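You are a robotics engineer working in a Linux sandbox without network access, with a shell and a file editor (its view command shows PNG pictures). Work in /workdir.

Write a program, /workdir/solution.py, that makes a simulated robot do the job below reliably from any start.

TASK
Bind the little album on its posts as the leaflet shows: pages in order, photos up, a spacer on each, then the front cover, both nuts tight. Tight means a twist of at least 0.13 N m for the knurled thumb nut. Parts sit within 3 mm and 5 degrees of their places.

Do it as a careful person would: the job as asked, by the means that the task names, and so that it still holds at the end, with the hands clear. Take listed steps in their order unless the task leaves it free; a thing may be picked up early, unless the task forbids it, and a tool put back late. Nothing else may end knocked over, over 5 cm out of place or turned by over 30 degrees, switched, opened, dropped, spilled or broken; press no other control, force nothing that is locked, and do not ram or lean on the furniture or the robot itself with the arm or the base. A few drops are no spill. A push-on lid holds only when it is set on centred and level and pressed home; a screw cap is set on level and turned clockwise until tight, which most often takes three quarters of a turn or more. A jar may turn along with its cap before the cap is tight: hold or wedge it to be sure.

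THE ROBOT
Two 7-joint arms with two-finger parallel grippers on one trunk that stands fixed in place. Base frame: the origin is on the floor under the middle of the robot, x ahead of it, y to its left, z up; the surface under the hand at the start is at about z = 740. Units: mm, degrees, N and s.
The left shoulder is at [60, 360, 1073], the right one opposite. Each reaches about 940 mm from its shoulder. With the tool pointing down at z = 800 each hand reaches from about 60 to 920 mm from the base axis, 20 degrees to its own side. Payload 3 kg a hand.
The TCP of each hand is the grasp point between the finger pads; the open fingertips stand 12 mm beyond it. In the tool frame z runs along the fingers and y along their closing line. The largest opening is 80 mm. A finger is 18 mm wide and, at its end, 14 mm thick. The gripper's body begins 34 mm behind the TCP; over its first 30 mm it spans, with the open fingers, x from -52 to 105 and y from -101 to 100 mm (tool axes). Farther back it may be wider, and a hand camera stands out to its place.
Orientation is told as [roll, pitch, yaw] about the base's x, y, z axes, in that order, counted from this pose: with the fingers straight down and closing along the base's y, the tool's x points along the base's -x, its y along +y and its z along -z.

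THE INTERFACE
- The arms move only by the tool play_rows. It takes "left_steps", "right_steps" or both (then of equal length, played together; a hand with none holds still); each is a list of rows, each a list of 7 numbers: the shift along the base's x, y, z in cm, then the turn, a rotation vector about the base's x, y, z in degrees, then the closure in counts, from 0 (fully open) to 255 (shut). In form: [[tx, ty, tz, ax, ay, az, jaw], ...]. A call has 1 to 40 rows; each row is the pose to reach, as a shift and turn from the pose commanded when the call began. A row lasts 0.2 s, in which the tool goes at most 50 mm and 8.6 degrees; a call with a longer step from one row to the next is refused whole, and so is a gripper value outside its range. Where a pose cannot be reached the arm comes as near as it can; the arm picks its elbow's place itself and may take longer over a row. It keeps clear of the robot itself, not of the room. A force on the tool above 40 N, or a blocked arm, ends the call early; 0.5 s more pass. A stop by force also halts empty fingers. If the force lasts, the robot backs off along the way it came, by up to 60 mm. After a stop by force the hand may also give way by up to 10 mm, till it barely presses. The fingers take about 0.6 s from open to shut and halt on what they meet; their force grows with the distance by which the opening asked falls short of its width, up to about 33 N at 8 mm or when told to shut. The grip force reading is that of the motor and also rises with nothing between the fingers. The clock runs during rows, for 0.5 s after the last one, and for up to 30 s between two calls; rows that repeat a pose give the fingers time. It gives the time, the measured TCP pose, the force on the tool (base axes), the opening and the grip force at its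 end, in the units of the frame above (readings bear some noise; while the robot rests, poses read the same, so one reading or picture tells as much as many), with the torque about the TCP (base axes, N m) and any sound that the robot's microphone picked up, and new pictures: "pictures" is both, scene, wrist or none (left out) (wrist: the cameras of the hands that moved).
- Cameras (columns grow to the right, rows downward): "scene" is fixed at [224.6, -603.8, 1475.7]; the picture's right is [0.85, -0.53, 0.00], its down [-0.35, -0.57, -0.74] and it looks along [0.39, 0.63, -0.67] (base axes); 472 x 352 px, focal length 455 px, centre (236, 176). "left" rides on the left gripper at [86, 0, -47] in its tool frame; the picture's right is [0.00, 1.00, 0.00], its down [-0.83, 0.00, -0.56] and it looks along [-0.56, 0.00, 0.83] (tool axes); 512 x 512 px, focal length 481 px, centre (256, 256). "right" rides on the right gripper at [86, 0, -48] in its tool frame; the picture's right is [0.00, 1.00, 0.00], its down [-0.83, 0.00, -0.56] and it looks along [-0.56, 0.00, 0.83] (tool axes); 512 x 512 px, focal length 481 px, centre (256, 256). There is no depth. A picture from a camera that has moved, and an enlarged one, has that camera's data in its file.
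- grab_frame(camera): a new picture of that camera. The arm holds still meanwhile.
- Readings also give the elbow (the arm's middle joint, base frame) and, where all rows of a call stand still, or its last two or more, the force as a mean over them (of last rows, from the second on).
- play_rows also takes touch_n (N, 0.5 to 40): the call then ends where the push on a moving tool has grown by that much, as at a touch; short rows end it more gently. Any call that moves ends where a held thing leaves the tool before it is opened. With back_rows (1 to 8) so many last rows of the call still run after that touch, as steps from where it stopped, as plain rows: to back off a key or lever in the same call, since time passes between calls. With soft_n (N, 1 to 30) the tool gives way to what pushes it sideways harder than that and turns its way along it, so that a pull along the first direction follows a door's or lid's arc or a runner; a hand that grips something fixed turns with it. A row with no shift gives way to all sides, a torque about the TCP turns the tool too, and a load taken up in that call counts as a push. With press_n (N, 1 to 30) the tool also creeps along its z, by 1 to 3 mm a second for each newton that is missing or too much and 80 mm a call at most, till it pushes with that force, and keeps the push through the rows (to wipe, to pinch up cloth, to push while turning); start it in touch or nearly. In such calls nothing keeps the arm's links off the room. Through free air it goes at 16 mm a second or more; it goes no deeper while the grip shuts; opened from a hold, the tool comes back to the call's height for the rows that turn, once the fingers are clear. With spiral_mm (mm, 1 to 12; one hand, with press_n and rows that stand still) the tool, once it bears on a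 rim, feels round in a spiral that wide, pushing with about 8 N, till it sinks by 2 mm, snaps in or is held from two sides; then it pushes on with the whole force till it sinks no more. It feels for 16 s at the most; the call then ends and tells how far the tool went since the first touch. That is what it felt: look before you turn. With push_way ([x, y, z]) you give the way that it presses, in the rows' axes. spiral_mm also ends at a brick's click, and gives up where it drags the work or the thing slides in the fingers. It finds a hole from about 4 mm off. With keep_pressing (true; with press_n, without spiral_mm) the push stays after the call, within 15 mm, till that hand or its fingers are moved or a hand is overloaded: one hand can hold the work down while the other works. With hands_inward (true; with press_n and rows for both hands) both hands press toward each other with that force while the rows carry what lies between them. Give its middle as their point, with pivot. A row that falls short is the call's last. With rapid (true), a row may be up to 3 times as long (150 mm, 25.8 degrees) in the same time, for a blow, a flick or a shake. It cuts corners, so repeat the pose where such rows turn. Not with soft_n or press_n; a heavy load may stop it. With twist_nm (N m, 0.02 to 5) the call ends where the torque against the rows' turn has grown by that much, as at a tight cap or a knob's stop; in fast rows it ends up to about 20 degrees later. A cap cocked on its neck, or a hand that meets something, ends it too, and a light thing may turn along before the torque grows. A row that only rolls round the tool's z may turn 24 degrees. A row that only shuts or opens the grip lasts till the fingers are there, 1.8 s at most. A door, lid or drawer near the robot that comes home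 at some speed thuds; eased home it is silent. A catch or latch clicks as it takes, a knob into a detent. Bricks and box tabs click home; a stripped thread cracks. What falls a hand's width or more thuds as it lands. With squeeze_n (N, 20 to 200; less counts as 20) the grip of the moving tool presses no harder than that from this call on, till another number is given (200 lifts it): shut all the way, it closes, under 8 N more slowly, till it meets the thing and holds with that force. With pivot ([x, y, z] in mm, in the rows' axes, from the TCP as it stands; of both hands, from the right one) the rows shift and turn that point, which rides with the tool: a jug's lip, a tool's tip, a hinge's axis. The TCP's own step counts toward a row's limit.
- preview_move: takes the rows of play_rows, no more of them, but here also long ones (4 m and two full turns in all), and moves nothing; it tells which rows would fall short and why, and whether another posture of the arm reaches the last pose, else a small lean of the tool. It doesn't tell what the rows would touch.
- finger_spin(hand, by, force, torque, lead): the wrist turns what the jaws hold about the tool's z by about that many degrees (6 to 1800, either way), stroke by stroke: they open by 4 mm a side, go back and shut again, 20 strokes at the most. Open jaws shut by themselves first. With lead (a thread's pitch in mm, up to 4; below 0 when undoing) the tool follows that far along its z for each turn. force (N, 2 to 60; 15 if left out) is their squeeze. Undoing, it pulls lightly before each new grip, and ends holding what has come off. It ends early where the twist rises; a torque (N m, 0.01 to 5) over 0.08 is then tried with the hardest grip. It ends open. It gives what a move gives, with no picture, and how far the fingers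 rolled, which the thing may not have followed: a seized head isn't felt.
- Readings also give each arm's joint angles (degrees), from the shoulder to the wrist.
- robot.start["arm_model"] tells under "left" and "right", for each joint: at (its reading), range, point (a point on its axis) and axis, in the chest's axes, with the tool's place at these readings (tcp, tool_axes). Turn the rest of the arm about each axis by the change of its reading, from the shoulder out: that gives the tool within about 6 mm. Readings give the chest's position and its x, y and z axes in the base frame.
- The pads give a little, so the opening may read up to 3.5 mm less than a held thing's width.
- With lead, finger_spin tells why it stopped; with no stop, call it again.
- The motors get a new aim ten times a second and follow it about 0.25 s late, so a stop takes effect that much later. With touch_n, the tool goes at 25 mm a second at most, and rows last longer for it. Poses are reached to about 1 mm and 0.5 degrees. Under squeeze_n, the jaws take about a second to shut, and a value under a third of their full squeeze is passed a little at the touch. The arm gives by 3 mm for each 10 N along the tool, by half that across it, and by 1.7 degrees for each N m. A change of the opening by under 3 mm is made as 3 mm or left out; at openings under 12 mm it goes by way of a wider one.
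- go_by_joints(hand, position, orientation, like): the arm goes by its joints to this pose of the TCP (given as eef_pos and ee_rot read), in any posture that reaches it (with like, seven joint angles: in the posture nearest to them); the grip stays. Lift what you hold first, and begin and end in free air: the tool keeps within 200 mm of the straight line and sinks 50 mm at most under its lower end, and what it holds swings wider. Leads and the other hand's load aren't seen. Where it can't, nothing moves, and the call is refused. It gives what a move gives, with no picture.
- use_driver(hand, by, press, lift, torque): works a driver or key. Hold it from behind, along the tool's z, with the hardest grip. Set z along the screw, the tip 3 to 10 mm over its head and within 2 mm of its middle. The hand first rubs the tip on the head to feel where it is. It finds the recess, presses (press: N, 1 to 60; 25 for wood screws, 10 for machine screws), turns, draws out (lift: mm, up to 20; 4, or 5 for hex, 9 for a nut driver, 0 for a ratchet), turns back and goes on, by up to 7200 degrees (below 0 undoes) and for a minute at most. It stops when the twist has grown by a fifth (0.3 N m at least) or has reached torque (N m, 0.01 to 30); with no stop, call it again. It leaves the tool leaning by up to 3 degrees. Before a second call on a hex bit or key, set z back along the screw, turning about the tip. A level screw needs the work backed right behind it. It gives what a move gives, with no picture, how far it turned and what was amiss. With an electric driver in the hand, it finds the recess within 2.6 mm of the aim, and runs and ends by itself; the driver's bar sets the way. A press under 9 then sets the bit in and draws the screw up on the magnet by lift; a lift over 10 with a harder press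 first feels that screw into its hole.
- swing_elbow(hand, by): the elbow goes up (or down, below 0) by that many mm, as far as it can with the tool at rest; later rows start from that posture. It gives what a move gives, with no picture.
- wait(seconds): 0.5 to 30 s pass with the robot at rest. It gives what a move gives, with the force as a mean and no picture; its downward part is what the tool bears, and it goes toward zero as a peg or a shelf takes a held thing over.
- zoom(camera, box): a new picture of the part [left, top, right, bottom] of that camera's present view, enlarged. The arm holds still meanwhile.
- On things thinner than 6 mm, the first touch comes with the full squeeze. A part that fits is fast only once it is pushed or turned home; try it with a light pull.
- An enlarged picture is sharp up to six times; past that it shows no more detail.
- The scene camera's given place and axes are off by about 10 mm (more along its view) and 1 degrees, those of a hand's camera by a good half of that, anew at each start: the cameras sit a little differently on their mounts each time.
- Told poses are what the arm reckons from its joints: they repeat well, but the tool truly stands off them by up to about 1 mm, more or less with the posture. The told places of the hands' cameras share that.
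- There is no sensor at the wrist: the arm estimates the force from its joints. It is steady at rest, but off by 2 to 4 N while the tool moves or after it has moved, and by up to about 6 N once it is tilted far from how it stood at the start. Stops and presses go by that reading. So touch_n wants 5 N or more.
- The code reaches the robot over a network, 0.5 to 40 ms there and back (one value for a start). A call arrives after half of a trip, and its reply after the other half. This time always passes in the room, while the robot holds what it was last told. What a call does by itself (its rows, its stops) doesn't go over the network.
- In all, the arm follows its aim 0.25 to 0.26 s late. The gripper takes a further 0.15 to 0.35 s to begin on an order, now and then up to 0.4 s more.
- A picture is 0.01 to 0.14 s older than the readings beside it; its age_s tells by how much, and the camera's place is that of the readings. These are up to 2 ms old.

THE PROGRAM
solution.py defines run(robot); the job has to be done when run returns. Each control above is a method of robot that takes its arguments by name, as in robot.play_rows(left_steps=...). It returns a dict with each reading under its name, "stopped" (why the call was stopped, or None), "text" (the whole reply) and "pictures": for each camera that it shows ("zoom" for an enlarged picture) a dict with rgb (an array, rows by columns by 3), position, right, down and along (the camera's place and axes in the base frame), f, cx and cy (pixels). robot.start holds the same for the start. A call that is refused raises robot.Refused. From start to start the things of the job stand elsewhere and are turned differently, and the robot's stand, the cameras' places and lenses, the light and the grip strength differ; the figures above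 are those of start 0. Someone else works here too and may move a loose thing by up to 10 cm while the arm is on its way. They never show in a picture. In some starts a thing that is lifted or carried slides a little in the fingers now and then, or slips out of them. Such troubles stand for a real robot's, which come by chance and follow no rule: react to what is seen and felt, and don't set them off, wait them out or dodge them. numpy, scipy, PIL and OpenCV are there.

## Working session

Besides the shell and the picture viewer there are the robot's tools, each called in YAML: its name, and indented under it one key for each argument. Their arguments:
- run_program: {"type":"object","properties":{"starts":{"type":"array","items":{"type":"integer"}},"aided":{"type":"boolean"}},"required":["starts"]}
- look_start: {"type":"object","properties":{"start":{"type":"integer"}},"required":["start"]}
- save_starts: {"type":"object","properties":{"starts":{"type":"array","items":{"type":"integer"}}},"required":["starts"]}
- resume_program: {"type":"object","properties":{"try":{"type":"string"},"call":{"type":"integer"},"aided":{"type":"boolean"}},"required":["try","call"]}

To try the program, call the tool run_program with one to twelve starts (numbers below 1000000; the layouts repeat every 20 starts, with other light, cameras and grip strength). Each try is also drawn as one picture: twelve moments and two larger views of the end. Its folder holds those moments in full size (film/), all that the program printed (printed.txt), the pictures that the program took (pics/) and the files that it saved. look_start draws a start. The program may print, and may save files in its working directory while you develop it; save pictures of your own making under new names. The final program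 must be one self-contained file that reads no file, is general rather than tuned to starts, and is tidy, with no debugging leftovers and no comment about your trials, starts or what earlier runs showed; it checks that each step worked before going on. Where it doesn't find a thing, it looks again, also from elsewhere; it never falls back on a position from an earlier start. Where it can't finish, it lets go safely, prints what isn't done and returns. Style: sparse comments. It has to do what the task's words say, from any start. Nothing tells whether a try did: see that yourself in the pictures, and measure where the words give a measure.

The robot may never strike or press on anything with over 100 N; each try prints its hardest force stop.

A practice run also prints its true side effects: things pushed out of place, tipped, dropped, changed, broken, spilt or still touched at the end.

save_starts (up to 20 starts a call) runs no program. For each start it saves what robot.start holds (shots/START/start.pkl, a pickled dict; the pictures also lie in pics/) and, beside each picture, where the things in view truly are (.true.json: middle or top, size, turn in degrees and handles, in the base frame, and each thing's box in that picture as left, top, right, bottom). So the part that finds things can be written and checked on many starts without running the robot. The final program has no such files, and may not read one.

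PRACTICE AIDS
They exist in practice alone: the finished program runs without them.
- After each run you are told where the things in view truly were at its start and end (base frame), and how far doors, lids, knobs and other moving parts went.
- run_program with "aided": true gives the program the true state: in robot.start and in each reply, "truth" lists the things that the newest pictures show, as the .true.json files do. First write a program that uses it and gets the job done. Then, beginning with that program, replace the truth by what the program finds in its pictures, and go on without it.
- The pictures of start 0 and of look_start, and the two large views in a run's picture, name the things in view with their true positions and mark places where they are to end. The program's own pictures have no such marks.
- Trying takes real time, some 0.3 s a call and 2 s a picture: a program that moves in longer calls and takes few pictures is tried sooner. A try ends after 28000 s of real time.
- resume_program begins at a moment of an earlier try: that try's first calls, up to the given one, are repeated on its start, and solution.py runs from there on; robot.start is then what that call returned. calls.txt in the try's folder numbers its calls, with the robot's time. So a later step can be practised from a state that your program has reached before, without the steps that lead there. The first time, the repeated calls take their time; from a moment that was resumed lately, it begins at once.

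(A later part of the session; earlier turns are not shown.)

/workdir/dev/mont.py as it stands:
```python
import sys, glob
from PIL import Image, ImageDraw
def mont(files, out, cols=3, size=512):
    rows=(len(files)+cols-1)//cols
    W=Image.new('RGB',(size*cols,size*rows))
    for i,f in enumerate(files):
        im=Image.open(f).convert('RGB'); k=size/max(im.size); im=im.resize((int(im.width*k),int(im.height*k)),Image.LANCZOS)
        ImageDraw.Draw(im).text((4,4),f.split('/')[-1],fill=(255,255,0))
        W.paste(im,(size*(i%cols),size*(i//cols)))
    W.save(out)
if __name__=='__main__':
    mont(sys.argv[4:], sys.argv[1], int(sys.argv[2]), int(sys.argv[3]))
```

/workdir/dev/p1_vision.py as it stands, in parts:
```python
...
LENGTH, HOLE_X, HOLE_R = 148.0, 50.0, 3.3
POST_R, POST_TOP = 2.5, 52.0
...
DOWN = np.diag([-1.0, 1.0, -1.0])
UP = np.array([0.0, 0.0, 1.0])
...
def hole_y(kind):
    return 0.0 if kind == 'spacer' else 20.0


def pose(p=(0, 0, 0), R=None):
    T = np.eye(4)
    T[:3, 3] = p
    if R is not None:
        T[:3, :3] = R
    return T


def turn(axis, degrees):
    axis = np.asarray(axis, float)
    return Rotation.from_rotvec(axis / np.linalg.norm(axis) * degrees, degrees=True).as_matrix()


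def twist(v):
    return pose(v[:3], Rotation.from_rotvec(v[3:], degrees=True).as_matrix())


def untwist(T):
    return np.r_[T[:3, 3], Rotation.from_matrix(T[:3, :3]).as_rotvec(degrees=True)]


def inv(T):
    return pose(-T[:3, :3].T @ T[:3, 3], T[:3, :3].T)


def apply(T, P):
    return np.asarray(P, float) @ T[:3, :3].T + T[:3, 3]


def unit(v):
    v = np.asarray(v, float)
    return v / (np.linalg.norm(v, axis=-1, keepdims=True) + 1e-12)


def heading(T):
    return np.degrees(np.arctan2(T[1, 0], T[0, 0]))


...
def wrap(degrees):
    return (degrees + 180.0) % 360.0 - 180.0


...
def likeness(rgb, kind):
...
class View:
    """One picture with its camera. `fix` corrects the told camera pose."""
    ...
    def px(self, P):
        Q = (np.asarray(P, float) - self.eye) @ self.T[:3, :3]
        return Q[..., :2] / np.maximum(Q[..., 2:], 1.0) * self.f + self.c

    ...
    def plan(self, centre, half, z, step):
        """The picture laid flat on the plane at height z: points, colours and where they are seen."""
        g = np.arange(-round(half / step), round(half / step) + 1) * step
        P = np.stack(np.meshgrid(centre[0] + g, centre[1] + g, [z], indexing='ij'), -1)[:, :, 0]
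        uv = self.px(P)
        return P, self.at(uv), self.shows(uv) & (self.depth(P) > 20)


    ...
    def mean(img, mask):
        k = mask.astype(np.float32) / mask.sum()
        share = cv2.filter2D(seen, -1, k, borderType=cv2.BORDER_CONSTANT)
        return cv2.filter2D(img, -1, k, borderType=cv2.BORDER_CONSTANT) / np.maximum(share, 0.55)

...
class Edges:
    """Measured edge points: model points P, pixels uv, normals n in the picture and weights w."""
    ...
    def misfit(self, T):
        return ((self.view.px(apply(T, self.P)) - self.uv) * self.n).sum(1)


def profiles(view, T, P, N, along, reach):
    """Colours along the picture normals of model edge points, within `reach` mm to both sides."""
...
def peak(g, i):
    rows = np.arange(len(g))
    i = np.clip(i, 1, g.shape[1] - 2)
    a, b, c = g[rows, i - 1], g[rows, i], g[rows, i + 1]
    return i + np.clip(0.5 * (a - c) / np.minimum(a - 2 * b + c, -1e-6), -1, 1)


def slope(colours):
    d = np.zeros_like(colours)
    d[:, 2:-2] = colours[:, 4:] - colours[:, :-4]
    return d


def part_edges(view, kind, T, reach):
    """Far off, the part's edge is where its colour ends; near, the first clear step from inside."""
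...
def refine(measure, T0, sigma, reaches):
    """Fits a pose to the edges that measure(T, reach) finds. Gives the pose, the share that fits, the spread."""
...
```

```bash
cd /workdir; grep -v '^left_\|^chest\|elbow' runs/006_start2/printed.txt | cut -c1-330; python3 dev/mont.py /tmp/a.png 4 400 $(ls runs/006_start2/pics/*.png | grep -v /000_)
```

```text
 t=7.0 p=[529.7, -105.5, 790.7] r=[0.0, 0.0, 90.1] F=[1.6, 0.2, -0.1] T=[-0.15, 0.0, 0.01] w=33.5 g=0.0 q=[15.5, 27.8, 11.6, 129.1, -13.1, 24.2, -52.3] st=None
 t=7.9 p=[530.0, -104.8, 789.5] r=[0.0, 0.0, 89.6] F=[0.0, -1.0, 0.0] T=[0.2, -0.08, -0.08] w=33.5 g=0.0 q=[15.7, 28.0, 11.4, 128.9, -13.1, 24.2, -51.8] st=None
 t=8.8 p=[530.0, -104.8, 789.9] r=[0.0, 0.0, 90.1] F=[1.0, -1.0, 0.4] T=[0.1, 0.06, -0.08] w=33.5 g=0.0 q=[15.5, 27.9, 11.6, 129.0, -13.2, 24.2, -52.3] st=None
 t=9.7 p=[530.0, -104.8, 789.9] r=[0.0, 0.0, 90.1] F=[1.0, -0.8, 0.5] T=[0.07, 0.06, -0.08] w=33.5 g=0.1 q=[15.5, 27.9, 11.6, 129.0, -13.2, 24.2, -52.3] st=None
stopped stopped in row 14 (right hand): the force on the tool changed by as much as was asked; the commanded pose now lies on the row's line, as far along as the tool got
table t=18.4 p=[409.4, -190.1, 752.5] r=[-0.1, 0.0, -0.1] F=[0.9, -0.7, 0.7] T=[-0.1, -0.06, 0.07] w=0.0 g=19.6 q=[23.9, 21.4, 0.7, 154.6, -5.7, 4.1, 30.5] st=stopped in row 14 (right hand): the force on the tool changed by as much as was asked; the commanded pose now lies on the row's line, as far along as the tool got
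stopped stopped in row 13 (right hand): the force on the tool changed by as much as was asked; the commanded pose now lies on the row's line, as far along as the tool got
push t=22.4 p=[422.3, -190.0, 756.7] r=[-0.1, 0.5, 0.2] F=[0.3, 0.9, 1.6] T=[-0.05, 0.07, 0.04] w=0.0 g=19.5 q=[21.9, 21.3, 1.9, 152.6, -5.3, 6.6, 28.8] st=stopped in row 13 (right hand): the force on the tool changed by as much as was asked; the commanded pose now lies on the row's line, as far along as the tool got
stopped stopped in row 10 (right hand): the force on the tool changed by as much as was asked; the commanded pose now lies on the row's line, as far along as the tool got
board t=29.5 p=[503.9, -190.2, 766.6] r=[0.2, 0.0, -0.1] F=[0.8, 0.2, 0.2] T=[0.09, 0.21, 0.03] w=0.0 g=19.4 q=[18.4, 25.3, 2.0, 140.0, -2.5, 14.7, 22.7] st=stopped in row 10 (right hand): the force on the tool changed by as much as was asked; the commanded pose now lies on the row's line, as far along as the tool got
 t=30.5 p=[504.6, -189.4, 766.9] r=[0.2, 0.0, -0.1] F=[0.3, -0.5, -0.3] T=[0.11, -0.02, -0.02] w=0.0 g=19.8 q=[18.4, 25.3, 2.0, 139.8, -2.5, 14.8, 22.7] st=None
[{'name': 'red album page', 'centre': [596.0, -280.0, 767.0], 'size': [148.0, 58.0, 7.0], 'yaw': -90.0, 'tilt': 0, 'foot_top_z': [764.0, 771.0]}, {'name': 'spacer strip', 'centre': [655.0, 255.0, 766.0], 'size': [148.0, 18.0, 4.0], 'yaw': 0.0, 'tilt': 0, 'foot_top_z': [764.0, 768.0]}, {'name': 'yellow album page', 'centre': [486
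 t=36.4 p=[530.2, -105.0, 769.0] r=[0.3, -0.1, 0.0] F=[1.9, 0.7, 0.5] T=[-0.16, 0.26, 0.06] w=32.9 g=0.0 q=[24.2, 30.4, 3.7, 128.5, -4.6, 21.0, 31.7] st=None
grip t=38.2 p=[531.7, -105.0, 769.1] r=[-0.1, 0.2, 0.0] F=[1.1, -0.7, 0.6] T=[0.05, 0.1, 0.08] w=17.1 g=28.0 q=[24.3, 30.6, 3.5, 127.9, -4.7, 21.9, 31.8] st=None
lift t=39.5 p=[530.6, -104.5, 850.6] r=[0.0, 0.0, 0.0] F=[0.0, -0.3, -0.7] T=[0.12, -0.13, -0.02] w=17.1 g=27.7 q=[23.4, 18.9, 4.9, 130.4, -3.1, 30.8, 30.7] st=None
[{'name': 'red album page', 'centre': [596.0, -280.0, 767.0], 'size': [148.0, 58.0, 7.0], 'yaw': -90.0, 'tilt': 0, 'foot_top_z': [764.0, 771.0]}, {'name': 'spacer strip', 'centre': [655.0, 255.0, 766.0], 'size': [148.0, 18.0, 4.0], 'yaw': 0.0, 'tilt': 0, 'foot_top_z': [764.0, 768.0]}, {'name': 'yellow album page', 'centre': [486
 t=41.9 p=[655.9, -119.2, 836.1] r=[0.0, -0.2, 0.1] F=[0.4, 0.9, -1.5] T=[-0.11, 0.08, 0.1] w=17.1 g=27.2 q=[19.0, 34.4, 3.2, 106.2, -3.0, 39.3, 23.8] st=None
 t=42.8 p=[655.9, -119.3, 836.3] r=[0.0, -0.2, 0.1] F=[0.8, 1.0, -1.4] T=[-0.11, 0.11, 0.1] w=17.1 g=27.8 q=[19.0, 34.4, 3.2, 106.2, -3.0, 39.3, 23.8] st=None
 t=43.7 p=[656.1, -120.5, 835.8] r=[-0.1, 0.6, 0.1] F=[1.9, -1.4, 0.7] T=[0.09, 0.28, 0.06] w=17.1 g=27.1 q=[18.7, 34.7, 3.3, 105.6, -2.7, 40.3, 23.5] st=None
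[{'name': 'knurled thumb nut', 'centre': [547.0, -25.0, 759.0], 'size': [18.0, 18.0, 11.0], 'yaw': 76.0, 'tilt': 0, 'foot_top_z': [754.0, 765.0]}, {'name': 'knurled thumb nut', 'centre': [655.0, -120.0, 826.0], 'size': [18.0, 18.0, 11.0], 'yaw': -90.0, 'tilt': 0, 'foot_top_z': [821.0, 832.0]}, {'name': 'back cover', 'centre': [6
stopped stopped in row 13 (right hand): the force on the tool changed by as much as was asked; the commanded pose now lies on the row's line, as far along as the tool got
touch t=47.0 p=[656.5, -120.3, 828.3] r=[0.0, 0.1, -0.3] F=[1.7, -0.9, -0.2] T=[-0.04, 0.18, 0.06] w=17.1 g=28.1 q=[18.9, 35.4, 3.1, 105.8, -2.8, 39.0, 24.0] st=stopped in row 13 (right hand): the force on the tool changed by as much as was asked; the commanded pose now lies on the row's line, as far along as the tool got
t: 47.0
right_eef_pos: [656.5, -120.3, 828.3]
right_ee_rot: [0.0, 0.1, -0.3]
right_ft_force: [1.7, -0.9, -0.2]
right_torque: [-0.04, 0.18, 0.06]
right_width: 17.1
right_grip_force: 28.1
right_joint angles: [18.9, 35.4, 3.1, 105.8, -2.8, 39.0, 24.0]
right joints allow a turn about the tool's z of: [130.0, -260.0]
stopped in row 13 (right hand): the force on the tool changed by as much as was asked; the commanded pose now lies on the row's line, as far along as the tool got
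[{'name': 'knurled thumb nut', 'centre': [547.0, -25.0, 759.0], 'size': [18.0, 18.0, 11.0], 'yaw': 76.0, 'tilt': 0, 'foot_top_z': [754.0, 765.0]}, {'name': 'knurled thumb nut', 'centre': [656.0, -120.0, 819.0], 'size': [18.0, 18.0, 11.0], 'yaw': -90.0, 'tilt': 0, 'foot_top_z': [813.0, 824.0]}, {'name': 'back cover', 'centre': [6
t: 96.0
right_eef_pos: [656.0, -120.5, 827.8]
right_ee_rot: [0.3, 0.2, -0.2]
right_ft_force: [0.8, 0.8, -2.3]
right_mean force: [0.76, 0.91, -2.24]
right_torque: [0.0, 0.02, -0.05]
right_width: 28.5
right_grip_force: 0.0
right_joint angles: [21.0, 35.3, 0.9, 105.9, -0.2, 38.8, 22.0]
fingers rolled: 720.0
strokes: 6
[{'name': 'knurled thumb nut', 'centre': [547.0, -25.0, 759.0], 'size': [18.0, 18.0, 11.0], 'yaw': 76.0, 'tilt': 0, 'foot_top_z': [754.0, 765.0]}, {'name': 'knurled thumb nut', 'centre': [656.0, -120.0, 817.0], 'size': [18.0, 18.0, 11.0], 'yaw': -88.0, 'tilt': 0, 'foot_top_z': [812.0, 823.0]}, {'name': 'back cover', 'centre': [6
t: 144.8
right_eef_pos: [656.1, -120.7, 827.0]
right_ee_rot: [0.3, 0.3, -0.5]
right_ft_force: [2.0, -0.9, -0.1]
right_mean force: [1.87, -0.74, -0.28]
right_torque: [0.15, 0.27, 0.09]
right_width: 28.2
right_grip_force: 0.1
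right_joint angles: [21.2, 35.5, 0.6, 105.8, 0.1, 38.9, 22.2]
fingers rolled: 720.0
strokes: 6
[{'name': 'knurled thumb nut', 'centre': [547.0, -25.0, 759.0], 'size': [18.0, 18.0, 11.0], 'yaw': 76.0, 'tilt': 0, 'foot_top_z': [754.0, 765.0]}, {'name': 'knurled thumb nut', 'centre': [656.0, -120.0, 816.0], 'size': [18.0, 18.0, 11.0], 'yaw': -87.0, 'tilt': 0, 'foot_top_z': [810.0, 821.0]}, {'name': 'back cover', 'centre': [6
t: 194.5
right_eef_pos: [655.6, -120.6, 826.8]
right_ee_rot: [0.3, 0.7, -0.7]
right_ft_force: [3.2, -0.7, -0.6]
right_mean force: [3.17, -0.52, -0.65]
right_torque: [0.13, 0.26, -0.03]
right_width: 28.2
right_grip_force: 0.2
right_joint angles: [21.2, 35.5, 0.7, 105.6, 0.2, 39.3, 22.2]
fingers rolled: 720.0
strokes: 6
[{'name': 'knurled thumb nut', 'centre': [547.0, -25.0, 759.0], 'size': [18.0, 18.0, 11.0], 'yaw': 76.0, 'tilt': 0, 'foot_top_z': [754.0, 765.0]}, {'name': 'knurled thumb nut', 'centre': [656.0, -120.0, 814.0], 'size': [18.0, 18.0, 11.0], 'yaw': -69.0, 'tilt': 0, 'foot_top_z': [809.0, 820.0]}, {'name': 'back cover', 'centre': [6
```

View /tmp/a.png

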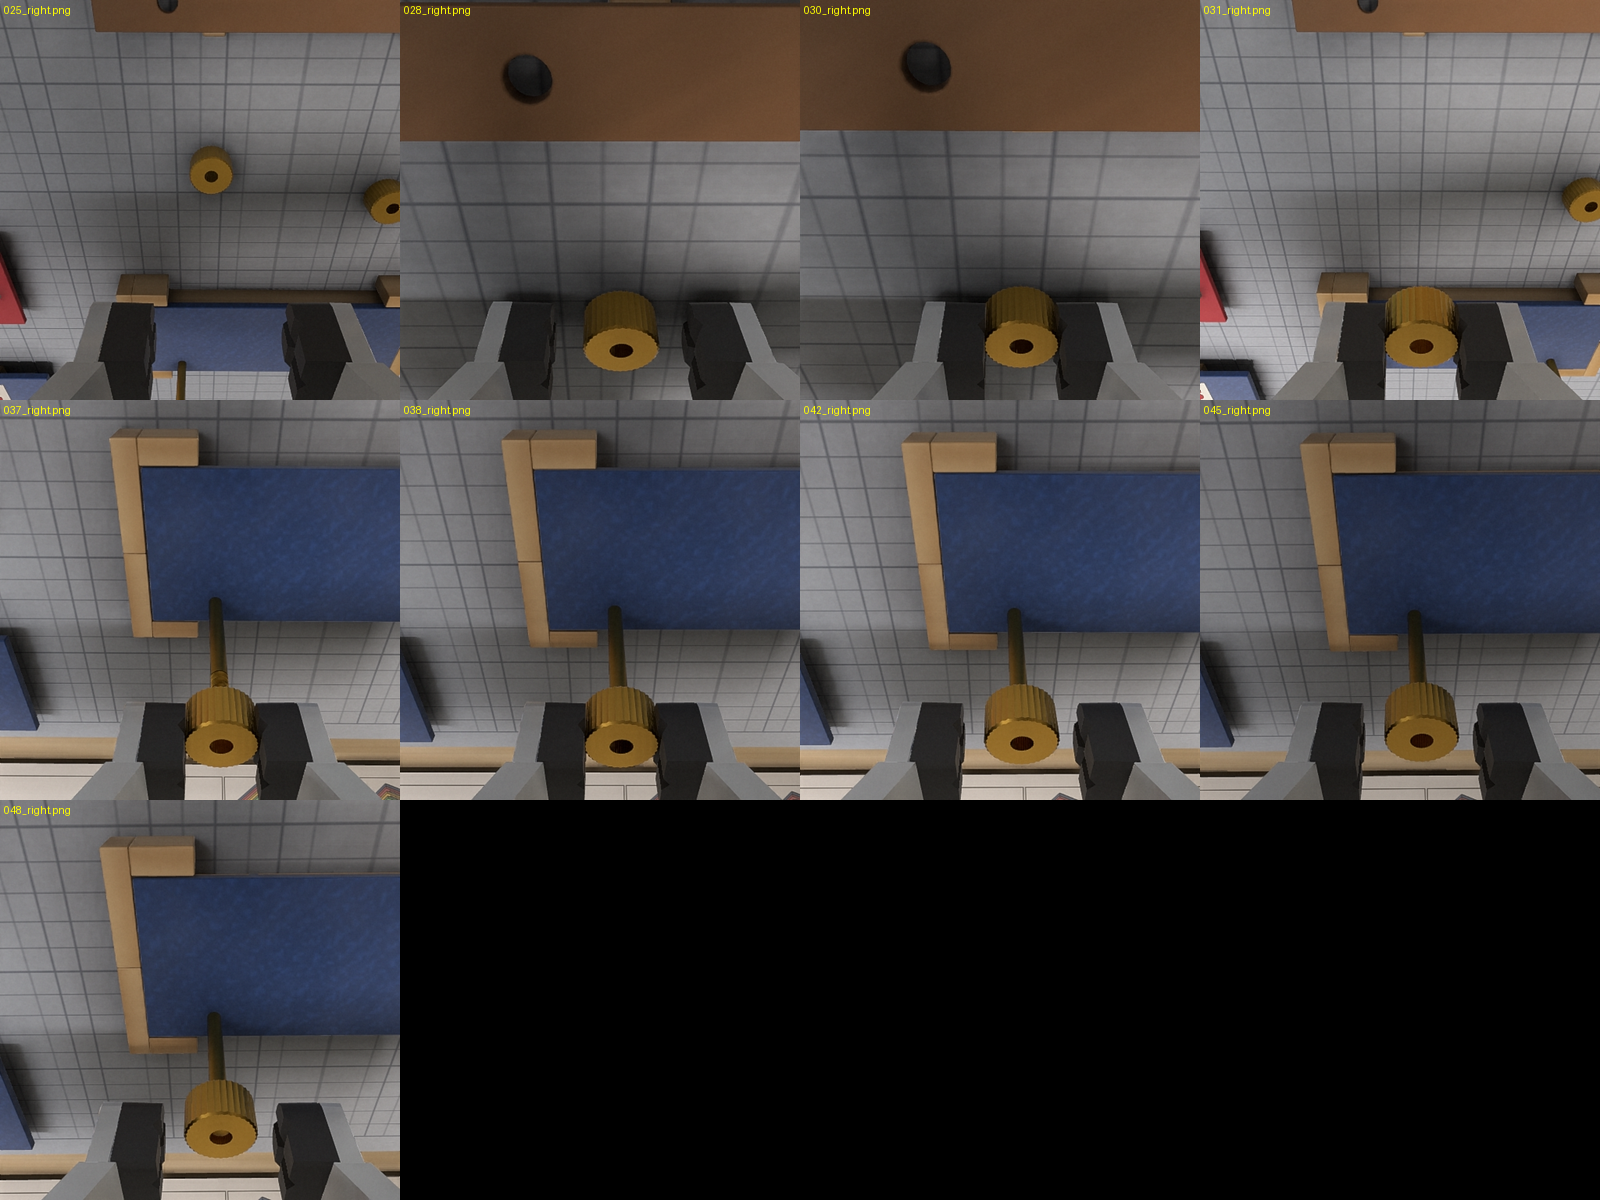

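```bash
cd /workdir; cat > dev/t3.py <<'EOF'
import sys,time; sys.path.insert(0,'dev')
from p1_vision import *
import pickle
fix=twist([-5.23,8.32,1.2,0.05,0.07,-0.26])
def ortho(k,c,half,z,step=0.2):
    r=pickle.load(open(f'runs/005_start2/{k}.pkl','rb')); v=View(list(r['pictures'].values())[0],fix)
    P,rgb,seen=v.plan(c,half,z,step); im=np.clip(rgb*1.3,0,255).astype(np.uint8).copy()
    n=im.shape[0]//2
    for d in range(-int(half/10)*10,int(half)+1,10):
        cv2.line(im,(n+int(d/step),0),(n+int(d/step),12),(255,255,0),1); cv2.line(im,(0,n+int(d/step)),(12,n+int(d/step)),(255,255,0),1)
        cv2.drawMarker(im,(n+int(d/step),n),(0,255,0),markerSize=6); cv2.drawMarker(im,(n,n+int(d/step)),(0,255,0),markerSize=6)
    return im
a=[ortho('c7',[656.1,-395.7],80,764.8),ortho('c5',[636.1,-70.7],80,770.3)]
cv2.imwrite('/tmp/a.png',np.hstack(a)[...,::-1])
EOF
python3 dev/t3.py
```

```text
(no output)
```

View /tmp/a.png

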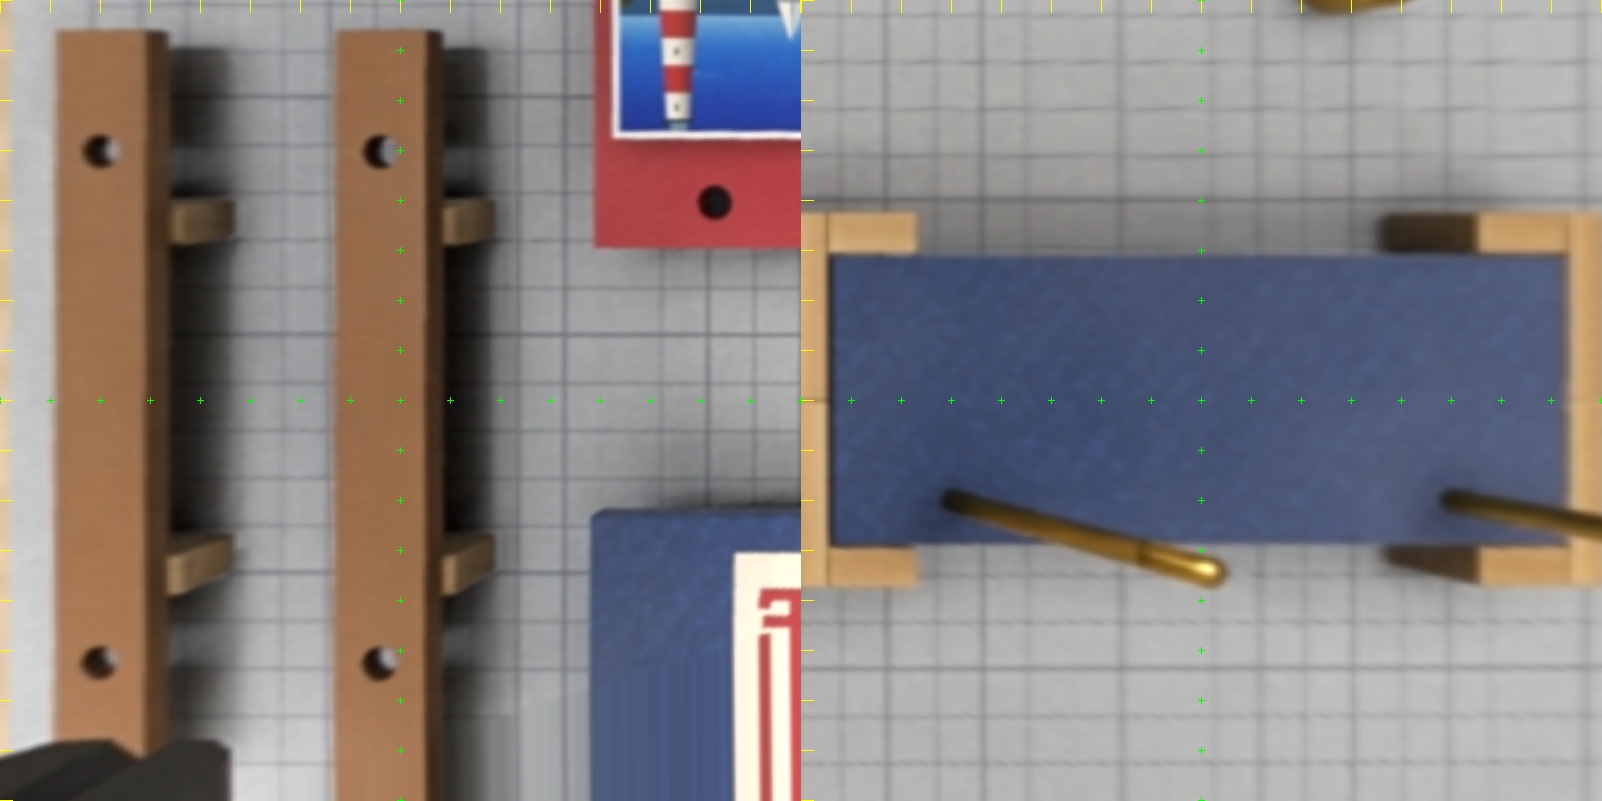

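```bash
cd /workdir; cat >> dev/p1_vision.py <<'EOF'


def post_edges(view, T, low, reach):
    """The middle lines of both posts above height `low` of the album, and their tips."""
    eye = apply(inv(T), view.eye)
    parts = []
    for x in (-HOLE_X, HOLE_X):
        z = np.arange(low + 1.5, POST_TOP - 2, 1.0)
        P = np.c_[np.full(len(z), x), np.full(len(z), hole_y('back')), z]
        if len(z) < 3 or np.hypot(*(P[0] - eye)[:2]) < 25:
            continue
        side = np.tile(unit(np.cross(UP, P[0] - eye)), (len(z), 1))
        uv, n, s, colours, within, ok = profiles(view, T, P, side, np.tile(UP, (len(z), 1)), reach + POST_R + 0.5)
        if not ok.any():
            continue
        W = apply(T, P)
        r = 2 * np.abs(((view.px(W + POST_R * side @ T[:3, :3].T) - uv) * n).sum(1))
        g = np.minimum(np.linalg.norm(slope(colours), axis=2), 60)
        brass = likeness(colours, 'nut')
        k = np.arange(len(s))
        score = np.zeros_like(g)
        for i in np.flatnonzero(ok):
            a, b = np.interp(k - r[i], k, g[i]), np.interp(k + r[i], k, g[i])
            body = np.convolve(brass[i], np.ones(2 * int(r[i]) + 1) / (2 * int(r[i]) + 1), 'full')[int(r[i]):][:len(k)]
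            score[i] = (np.sqrt(a * b) + 0.15 * (a + b)) * body * (np.abs(s) <= np.abs(s[within[i]]).max() - r[i] / 2 + 1)
        i = score.argmax(1)
        keep = ok & (score.max(1) > 6)
        uv = uv + n * (s[0] + 0.5 * peak(score, i))[:, None]
        parts.append((P[keep], uv[keep], n[keep], ok.sum()))
    if not parts:
        return Edges(view, np.zeros((0, 3)), np.zeros((0, 2)), np.zeros((0, 2)), np.zeros(0), 0)
    P, uv, n = (np.concatenate([p[k] for p in parts]) for k in range(3))
    return Edges(view, P, uv, n, np.ones(len(P)), sum(p[3] for p in parts))
EOF
cat > dev/p2_arm.py <<'EOF'


SIDE = {'left': 1.0, 'right': -1.0}
TIPS = 12.0
# the hand camera's nominal pose in the tool frame
MOUNT = {hand: pose([85.9, 0.05, z], np.column_stack([[0, 1, 0], unit([-0.8268, 0, -0.5625]), unit([-0.5625, 0, 0.8268])]))
         for hand, z in (('left', -47.2), ('right', -47.9))}
STRETCH = 712.0


def attitude(yaw, lean=(0, 0)):
    """Tool axes: turned by yaw about the vertical, then leaning by a level rotation vector."""
    return Rotation.from_rotvec([lean[0], lean[1], 0], degrees=True).as_matrix() @ turn(UP, yaw) @ DOWN


def yaw_and_lean(R):
    axis = np.cross(-UP, R[:, 2])
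    lean = unit(axis)[:2] * np.degrees(np.arccos(np.clip(-R[2, 2], -1, 1)))
    return heading(attitude(0, lean).T @ R) * -1, lean


class Arm:
    """One arm. Poses are 4 x 4, in the frame in which its camera's place is told."""

    def __init__(self, robot, hand):
        self.robot, self.hand, self.side = robot, hand, SIDE[hand]
        start = robot.start
        self.shoulder = np.array(start['chest position']) + np.array(start['arm_model'][hand]['point'][0])
        self.roll_range = start['arm_model'][hand]['range'][6]
        self.shift, self.skew, self.looks = np.zeros(3), np.zeros(3), 0
        self.fix, self.grey = np.eye(4), None
        self.take(start)
        self.note_camera(start['pictures'][hand])
        self.aim = self.tool
        self.jaw = self.counts(self.width)

    @staticmethod
    def counts(width):
        return float(np.clip(round(255 * (1 - width / 80)), 0, 255))

    def take(self, reply):
        self.reply = reply
        R = Rotation.from_euler('xyz', reply[self.hand + '_ee_rot'], degrees=True).as_matrix() @ DOWN
        self.reading = pose(reply[self.hand + '_eef_pos'], R)
        self.width = reply[self.hand + '_width']
        self.force = np.array(reply[self.hand + '_ft_force'])
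        self.joints = np.array(reply[self.hand + '_joint angles'])

    @property
    def tool(self):
        return pose(self.reading[:3, 3] + self.shift, twist(np.r_[0, 0, 0, self.skew])[:3, :3] @ self.reading[:3, :3])

    def note_camera(self, pic):
        T = pose(pic['position'], np.column_stack([pic['right'], pic['down'], pic['along']])) @ inv(MOUNT[self.hand])
        self.looks += 1
        k = max(0.25, 1 / self.looks)
        self.shift += k * (T[:3, 3] - self.reading[:3, 3] - self.shift)
        self.skew += k * (untwist(pose(R=T[:3, :3] @ self.reading[:3, :3].T))[3:] - self.skew)

    def view_of(self, pic):
        tool = self.tool
        w = self.width / 2
        boxes = [[(x, s * y, z) for x in (-a, a) for y in ys for z in zs] for s in (-1, 1)
                 for a, ys, zs in ((10.5, (w - 2.5, w + 16), (-12, TIPS + 1)), (13, (w + 1, w + 32), (-34, -8)))]
        view = View(pic, self.fix, self.grey, [apply(tool, b) for b in boxes])
        view.tool = view.told @ inv(MOUNT[self.hand])
        return view

    def look(self, around=None, size=None):
        """A new picture; enlarged to `size` mm around a point if one is given."""
        pic = self.robot.grab_frame(camera=self.hand)['pictures'][self.hand] if around is None else None
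        if pic is None:
            T = self.tool @ MOUNT[self.hand] @ self.fix
            Q = apply(inv(T), around)
            f = self.robot.start['pictures'][self.hand]['f']
            half = np.clip(size / 2 * f / Q[2], 43, 256)
            u, v = np.clip(Q[:2] / Q[2] * f + 256, half, 512 - half)
            box = [int(u - half), int(v - half), int(u - half) + int(2 * half), int(v - half) + int(2 * half)]
            pic = self.robot.zoom(camera=self.hand, box=box)['pictures']['zoom']
        self.note_camera(pic)
        return self.view_of(pic)

    def posture(self, T):
        """How far the wrist is from the shoulder, and the last joint's angle, for a tool pose."""
        z = T[:3, 2]
        flange = T[:3, 3] - 207 * z - self.shoulder
        wrist = flange
        for _ in range(4):
            d = np.linalg.norm(wrist)
            bend = np.arccos(np.clip((d * d + 393 ** 2 - 327 ** 2) / (2 * d * 393), -1, 1)) + 0.21
            ray = wrist / d
            forearm = ray * np.cos(bend) - unit(UP - ray * ray[2]) * np.sin(bend)
            out = unit(forearm - z * (forearm @ z) + 0.3 * unit(flange * [1, 1, 0]) * max(0, forearm @ z - 0.8) / 0.2)
            wrist = flange - 88 * unit(out - z * (out @ z))
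        roll = self.side * np.degrees(np.arctan2(-np.cross(out, -T[:3, 0]) @ z, out @ -T[:3, 0]))
        middle = np.mean(self.roll_range)
        return np.linalg.norm(wrist), middle + wrap(roll - middle)

    def reaches(self, T, spare=0.0):
        stretch, roll = self.posture(T)
        return 230 < stretch < STRETCH - spare and self.roll_range[0] + 10 < roll < self.roll_range[1] - 10

    def yaw_of(self, T):
        """A pose's yaw, unwound the way the last joint has to turn to get there."""
        yaw = yaw_and_lean(T[:3, :3])[0]
        d = T[:3, 3] - self.shoulder
        near = np.degrees(np.arctan2(d[1], d[0])) + self.side * self.posture(T)[1]
        return near + wrap(yaw - near)

    def line(self, A, B, speed=40.0, spin=8.0):
        ya, yb = self.yaw_of(A), self.yaw_of(B)
        la, lb = yaw_and_lean(A[:3, :3])[1], yaw_and_lean(B[:3, :3])[1]
        d = B[:3, 3] - A[:3, 3]
        n = int(np.ceil(max(np.linalg.norm(d) / speed, (abs(yb - ya) + np.linalg.norm(lb - la)) / spin, 1e-6)))
        steps = np.ones(n) if n < 3 else np.r_[0.4, np.ones(n - 1), 0.5, 0.1]
        return [pose(A[:3, 3] + k * d, attitude(ya + k * (yb - ya), la + k * (lb - la)))
                for k in np.cumsum(steps) / steps.sum()]

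    def play(self, path, **options):
        """Plays poses as rows. Gives why the arm stopped early, or None."""
        path = list(path)
        while path:
            rows = []
            for T in path[:40]:
                w = untwist(pose(R=T[:3, :3] @ self.aim[:3, :3].T))[3:]
                if rows and np.linalg.norm(w) > 160:
                    break
                rows.append([float(v) for v in (*(T[:3, 3] - self.aim[:3, 3]) / 10, *w, self.jaw)])
            self.take(self.robot.play_rows(**{self.hand + '_steps': rows}, **options))
            self.aim, path = path[len(rows) - 1], path[len(rows):]
            if self.reply['stopped'] or 'out of reach' in self.reply['text']:
                self.aim = self.tool
                return self.reply['stopped'] or 'out of reach'
        return None

    def go(self, *targets, speed=40.0, hold=1, **options):
        path = [self.aim]
        for T in targets:
            path += self.line(path[-1], T, speed)
        return self.play(path[1:] + path[-1:] * hold, **options)

    def set_jaw(self, width, rows=4, **options):
        self.jaw = self.counts(width)
        return self.play([self.aim] * rows, **options)


def moved(T, d):
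    return pose(d) @ T
EOF
cat > dev/t4.py <<'EOF'
import sys; exec(open('dev/p1_vision.py').read()+open('dev/p2_arm.py').read())
import pickle
np.set_printoptions(precision=2,suppress=True,linewidth=200)
class R: pass
r=R(); r.start=pickle.load(open('shots/2/start.pkl','rb'))
A={h:Arm(r,h) for h in SIDE}
for n,h in [(f'c{k}','right') for k in range(10)]+[('f0','left')]:
    d=pickle.load(open(f'runs/005_start2/{n}.pkl','rb')); a=A[h]; a.take(d)
    print(d[h+'_ee_rot'],a.posture(a.tool),a.joints[6],a.yaw_of(a.tool),yaw_and_lean(a.tool[:3,:3]))
for y,l in [(30,(5,10)),(-120,(-20,3))]: print(yaw_and_lean(attitude(y,l)))
a=A['right']
for p,y in [([410,-190,752],0),([855,-380,769],90),([530,-105,790],90),([805,-70,825],0)]: print(a.posture(pose(p,attitude(y))))
fix=twist([-5.23,8.32,1.2,0.05,0.07,-0.26])
vs=[View(list(pickle.load(open(f'runs/005_start2/{k}.pkl','rb'))['pictures'].values())[0],fix) for k in ('c3','c5','p0','p1')]
T0=pose([636,-70,767],turn(UP,-90))
for sel in ([0],[1],[2],[3],[0,1],[0,1,2]):
    V=[vs[i] for i in sel]
    for name,m in (('posts',lambda T,re:[post_edges(v,T,3,re) for v in V]),('outl',lambda T,re:[part_edges(v,'back',T,re) for v in V]),('both',lambda T,re:[post_edges(v,T,3,re) for v in V]+[part_edges(v,'back',T,re) for v in V])):
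        T,q,sp=refine(m,T0,(3,3,1,.01,.01,2),(4,2.5,1.6,1,.7)); print(sel,name,T[:3,3],heading(T).round(2),round(q,2),sp,[np.std(e.misfit(T)).round(2) for e in m(T,.7)])
EOF
python3 dev/t4.py 2>&1 | grep -v -i warn
```

```text
  ret = _var(a, axis=axis, dtype=dtype, out=out, ddof=ddof,
  arrmean = um.true_divide(arrmean, div, out=arrmean,
  ret = ret.dtype.type(ret / rcount)
[0.0, -0.1, 0.0] (np.float64(463.5803054883037), np.float64(8.402778463555904)) 9.3 -0.07221264444750908 (np.float64(-0.07221264444749809), array([ 0.  , -0.15]))
[0.0, -0.1, 0.0] (np.float64(512.6159391075345), np.float64(10.654632732919083)) 11.7 -0.07221264444750908 (np.float64(-0.07221264444749809), array([ 0.  , -0.15]))
[0.0, -0.1, 0.0] (np.float64(449.2017268915616), np.float64(5.398568390537292)) 6.3 -0.07221264444751085 (np.float64(-0.07221264444749809), array([ 0.  , -0.15]))
[-0.1, 0.4, 89.8] (np.float64(455.86344062212993), np.float64(-79.61021163529716)) -75.2 89.72795281818358 (np.float64(89.7279528181836), array([-0.4 , -0.15]))
[0.1, 0.0, 90.3] (np.float64(453.10263947935), np.float64(-81.76015745844407)) -75.0 90.22779146485105 (np.float64(90.22779146485104), array([0.  , 0.05]))
[-0.1, 0.0, 89.8] (np.float64(466.93604461287566), np.float64(-77.15095687495185)) -74.1 89.72778719545349 (np.float64(89.72778719545347), array([ 0.  , -0.15]))
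[0.3, 0.0, 0.0] (np.float64(454.1705278185075), np.float64(8.091344260894743)) 10.1 -0.07207286281331271 (np.float64(-0.07207286281331454), array([ 0.3 , -0.05]))
[-0.4, -0.1, -89.9] (np.float64(453.54795515943255), np.float64(97.48376197662697)) 96.3 -89.97259703023549 (np.float64(-89.9725970302355), array([-0.1 ,  0.35]))
[0.2, -0.1, -89.9] (np.float64(455.89289836681223), np.float64(94.34141514856384)) 93.5 -89.97208599842642 (np.float64(-89.97208599842642), array([-0.1 , -0.25]))
[0.1, 25.0, -0.1] (np.float64(611.3882194464658), np.float64(5.6718282293514335)) 7.4 -0.19375906861733583 (np.float64(-0.19375906861733094), array([ 0.18, 24.95]))
[0.3, -35.1, -90.2] (np.float64(438.75296706436495), np.float64(-114.8192137865096)) -115.0 -90.16278790805745 (np.float64(-90.16278790805745), array([-35.13,  -0.22]))
(np.float64(29.999999999999996), array([ 5., 10.]))
(np.float64(-119.99999999999999), array([-20.,   3.]))
(np.float64(322.07936768983257), np.float64(25.900076010557882))
(np.float64(713.9849829232694), np.float64(-91.44091812098577))
(np.float64(453.24177716279024), np.float64(-61.522923292913504))
(np.float64(712.7321387170305), np.float64(21.266460372857324))
[0] posts [636.11 -70.03 767.  ] -89.97 1.0 [2.93 0.72 1.   0.01 0.01 0.48] [np.float64(0.18)]
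[0] outl [635.89 -69.88 766.97] -89.88 0.71 [1.16 0.31 0.8  0.01 0.01 0.31] [np.float64(0.83)]
[0] both [635.96 -70.05 766.97] -89.82 0.81 [1.11 0.28 0.8  0.01 0.01 0.25] [np.float64(0.21), np.float64(0.69)]
[1] posts [636.17 -70.05 767.  ] -89.94 0.96 [2.91 0.72 1.   0.01 0.01 0.23] [np.float64(0.34)]
[1] outl [636.05 -71.19 767.15] -89.89 0.86 [0.9  0.27 0.71 0.01 0.01 0.31] [np.float64(0.43)]
[1] both [635.95 -71.14 767.16] -89.99 0.9 [0.86 0.22 0.7  0.01 0.01 0.15] [np.float64(0.31), np.float64(0.51)]
[2] posts [636.01 -70.39 767.  ] -90.05 0.87 [0.63 3.   1.   0.01 0.01 1.96] [np.float64(0.15)]
[2] outl [636.19 -70.9  767.31] -90.3 0.54 [0.18 0.41 0.59 0.01 0.01 0.26] [np.float64(1.2)]
[2] both [636.   -70.44 767.52] -89.97 0.7 [0.09 0.32 0.48 0.01 0.01 0.21] [np.float64(0.16), np.float64(1.16)]
[3] posts [636.01 -70.33 767.  ] -90.05 0.63 [0.63 3.   1.   0.01 0.01 1.96] [np.float64(1.0)]
[3] outl [636. -70. 767.] -90.0 0.0 [3.   3.   1.   0.01 0.01 2.  ] [np.float64(nan)]
[3] both [636.01 -70.33 767.  ] -90.05 0.63 [0.63 3.   1.   0.01 0.01 1.96] [np.float64(1.0), np.float64(nan)]
[0, 1] posts [636.04 -70.53 767.  ] -90.0 0.98 [2.65 0.62 1.   0.01 0.01 0.18] [np.float64(0.16), np.float64(0.34)]
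[0, 1] outl [635.95 -71.25 767.14] -89.89 0.8 [0.8  0.22 0.64 0.01 0.01 0.22] [np.float64(0.75), np.float64(0.62)]
[0, 1] both [635.91 -71.12 767.11] -89.99 0.86 [0.78 0.19 0.63 0.01 0.01 0.12] [np.float64(0.16), np.float64(0.31), np.float64(0.76), np.float64(0.52)]
[0, 1, 2] posts [636.07 -70.41 767.  ] -89.99 0.95 [0.1  0.13 1.   0.01 0.01 0.14] [np.float64(0.16), np.float64(0.36), np.float64(0.15)]
[0, 1, 2] outl [636.03 -71.17 767.34] -89.86 0.77 [0.12 0.15 0.24 0.01 0.01 0.16] [np.float64(0.76), np.float64(0.46), np.float64(0.96)]
[0, 1, 2] both [636.05 -70.46 767.22] -89.95 0.77 [0.08 0.1  0.21 0.01 0.01 0.1 ] [np.float64(0.17), np.float64(0.35), np.float64(0.16), np.float64(0.76), np.float64(0.79), np.float64(1.13)]
```

```bash
cd /workdir; cat > dev/t5.py <<'EOF'
import sys; exec(open('dev/p1_vision.py').read()+open('dev/p2_arm.py').read())
import pickle, itertools
np.set_printoptions(precision=2,suppress=True,linewidth=200)
class R: pass
r=R(); r.start=pickle.load(open('shots/2/start.pkl','rb'))
A={h:Arm(r,h) for h in SIDE}
def grip(kind,g,flip,lam,mu,psi):
    Rm=turn([1,0,0],mu)@turn(UP,psi)@turn([0,1,0],lam)@turn(UP,flip)@DOWN
    return pose(np.array([g,0,1.5])-8*Rm[:,2],Rm)
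def cands(kind):
    out=[]
    for g in ([0,19,-19,52,-52] if kind=='spacer' else [0,15,-15,30,-30,45,-45,55,-55]):
      for flip in (0,180):
        for lam in (0,6,-6,12,-12,18,-18):
          for mu in (0,3,-3,5,-5):
            for psi in (0,15,-15,25,-25):
              G=grip(kind,g,flip,lam,mu,psi)
              seen=74-g*G[0,0]
              cost=abs(g)*.03+abs(lam)*.12+abs(mu)*.4+abs(psi)*.2+max(0,50-seen)*.08
              out.append((cost,g,flip,lam,mu,psi,G))
    return sorted(out,key=lambda c:c[0])
C={k:cands(k) for k in ('spacer','page')}
for bx,by in [(745,-170),(745,-70),(745,-20),(695,-170),(695,-70),(695,-20),(695,30),(645,30),(645,-120),(645,-170),(545,30),(545,-120)]:
    print('---',bx,by)
    for n,dx,dy,yaw in [('red',0,-210,-90),('yel',-110,210,-90),('green',110,210,-90),('teal',-110,-210,-90),('pink',0,210,-90),('cover',110,-210,-90),('sp0',-130,0,-90),('spR1',60,-325,0),('spR2',60,-380,0),('spL1',60,325,0),('spL2',60,380,0)]:
        kind='spacer' if n.startswith('sp') else 'page'
        T=pose([bx+dx,by+dy,764],turn(UP,yaw)); best=[]
        for h,a in A.items():
            for c in C[kind]:
                if c[5]==0 and a.reaches(T@c[6]):
                    ok=[f for f in ((0,180) if kind=='spacer' else (0,)) if a.reaches(pose([bx+(60 if kind=='spacer' else 40),by,770],turn(UP,-90+f))@c[6])]
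                    if ok: best.append((round(c[0],1),h,c[1:6])); break
        s='direct '+str(min(best)) if best else ''
        if not best or min(best)[0]>2:
            b2=[]
            for h,a in A.items():
                for c in C[kind]:
                    if a.reaches(T@c[6]): b2.append((round(c[0],1),h,c[1:6])); break
            s+=' pick '+str(min(b2) if b2 else None)
        if 'pick' in s or min(best)[0]>0: print(n,s)
EOF
time python3 dev/t5.py 2>&1 | grep -v -i warn
```

```text
--- 745 -170
green  pick (np.float64(10.2), 'left', (-30, 0, -18, 5, 25))
cover direct (1.2, 'right', (0, 0, 0, 3, 0))
spL1  pick (0.0, 'left', (0, 0, 0, 0, 0))
spL2  pick (0.0, 'left', (0, 0, 0, 0, 0))
--- 745 -70
green direct (5.1, 'left', (-30, 180, -18, 5, 0)) pick (4.1, 'left', (-45, 180, -6, 5, 0))
pink direct (3.8, 'left', (-55, 180, -18, 0, 0)) pick (0.0, 'left', (0, 0, 0, 0, 0))
cover direct (1.2, 'right', (0, 180, 0, 3, 0))
sp0 direct (0.6, 'right', (19, 180, 0, 0, 0))
spR1 direct (0.6, 'right', (19, 180, 0, 0, 0))
spR2 direct (0.6, 'right', (19, 180, 0, 0, 0))
spL1  pick (0.0, 'left', (0, 0, 0, 0, 0))
spL2  pick (0.0, 'left', (0, 0, 0, 0, 0))
--- 745 -20
red direct (0.4, 'right', (15, 180, 0, 0, 0))
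yel direct (0.4, 'right', (15, 180, 0, 0, 0))
green direct (2.7, 'left', (0, 0, -6, 5, 0)) pick (2.5, 'left', (-15, 0, 0, 5, 0))
teal direct (0.4, 'right', (15, 180, 0, 0, 0))
pink direct (2.2, 'left', (0, 0, -18, 0, 0)) pick (0.0, 'left', (0, 0, 0, 0, 0))
cover direct (1.7, 'right', (15, 180, 0, 3, 0))
sp0 direct (2.3, 'right', (52, 0, 6, 0, 0)) pick (0.0, 'left', (0, 0, 0, 0, 0))
spR1 direct (2.3, 'right', (-52, 180, -6, 0, 0)) pick (0.0, 'right', (0, 0, 0, 0, 0))
spR2 direct (2.3, 'right', (-52, 180, -6, 0, 0)) pick (0.0, 'right', (0, 0, 0, 0, 0))
spL1 direct (3.7, 'left', (-52, 180, -18, 0, 0)) pick (0.0, 'left', (0, 0, 0, 0, 0))
spL2 direct (3.7, 'left', (-52, 180, -18, 0, 0)) pick (0.0, 'left', (0, 0, 0, 0, 0))
--- 695 -170
green direct (5.0, 'right', (55, 0, 18, 3, 0)) pick (1.6, 'left', (-30, 180, -6, 0, 0))
spL1 direct (3.0, 'right', (-52, 180, -12, 0, 0)) pick (0.0, 'left', (0, 0, 0, 0, 0))
spL2  pick (0.0, 'left', (0, 0, 0, 0, 0))
--- 695 -70
green direct (0.4, 'left', (-15, 0, 0, 0, 0))
pink direct (0.4, 'left', (-15, 0, 0, 0, 0))
spL1 direct (2.0, 'left', (19, 180, 12, 0, 0))
spL2 direct (2.0, 'left', (19, 180, 12, 0, 0))
--- 695 -20
--- 695 30
spR1 direct (0.6, 'right', (19, 180, 0, 0, 0))
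spR2 direct (0.6, 'right', (19, 180, 0, 0, 0))
--- 645 30
--- 645 -120
spL1 direct (0.6, 'left', (19, 180, 0, 0, 0))
spL2 direct (0.6, 'left', (19, 180, 0, 0, 0))
--- 645 -170
green direct (0.7, 'right', (0, 180, 6, 0, 0))
spL1 direct (1.6, 'right', (-52, 180, 0, 0, 0))
spL2 direct (2.7, 'left', (19, 180, 18, 0, 0)) pick (0.0, 'left', (0, 0, 0, 0, 0))
--- 545 30
--- 545 -120
real	0m17.161s
user	0m17.157s
sys	0m0.069s
```

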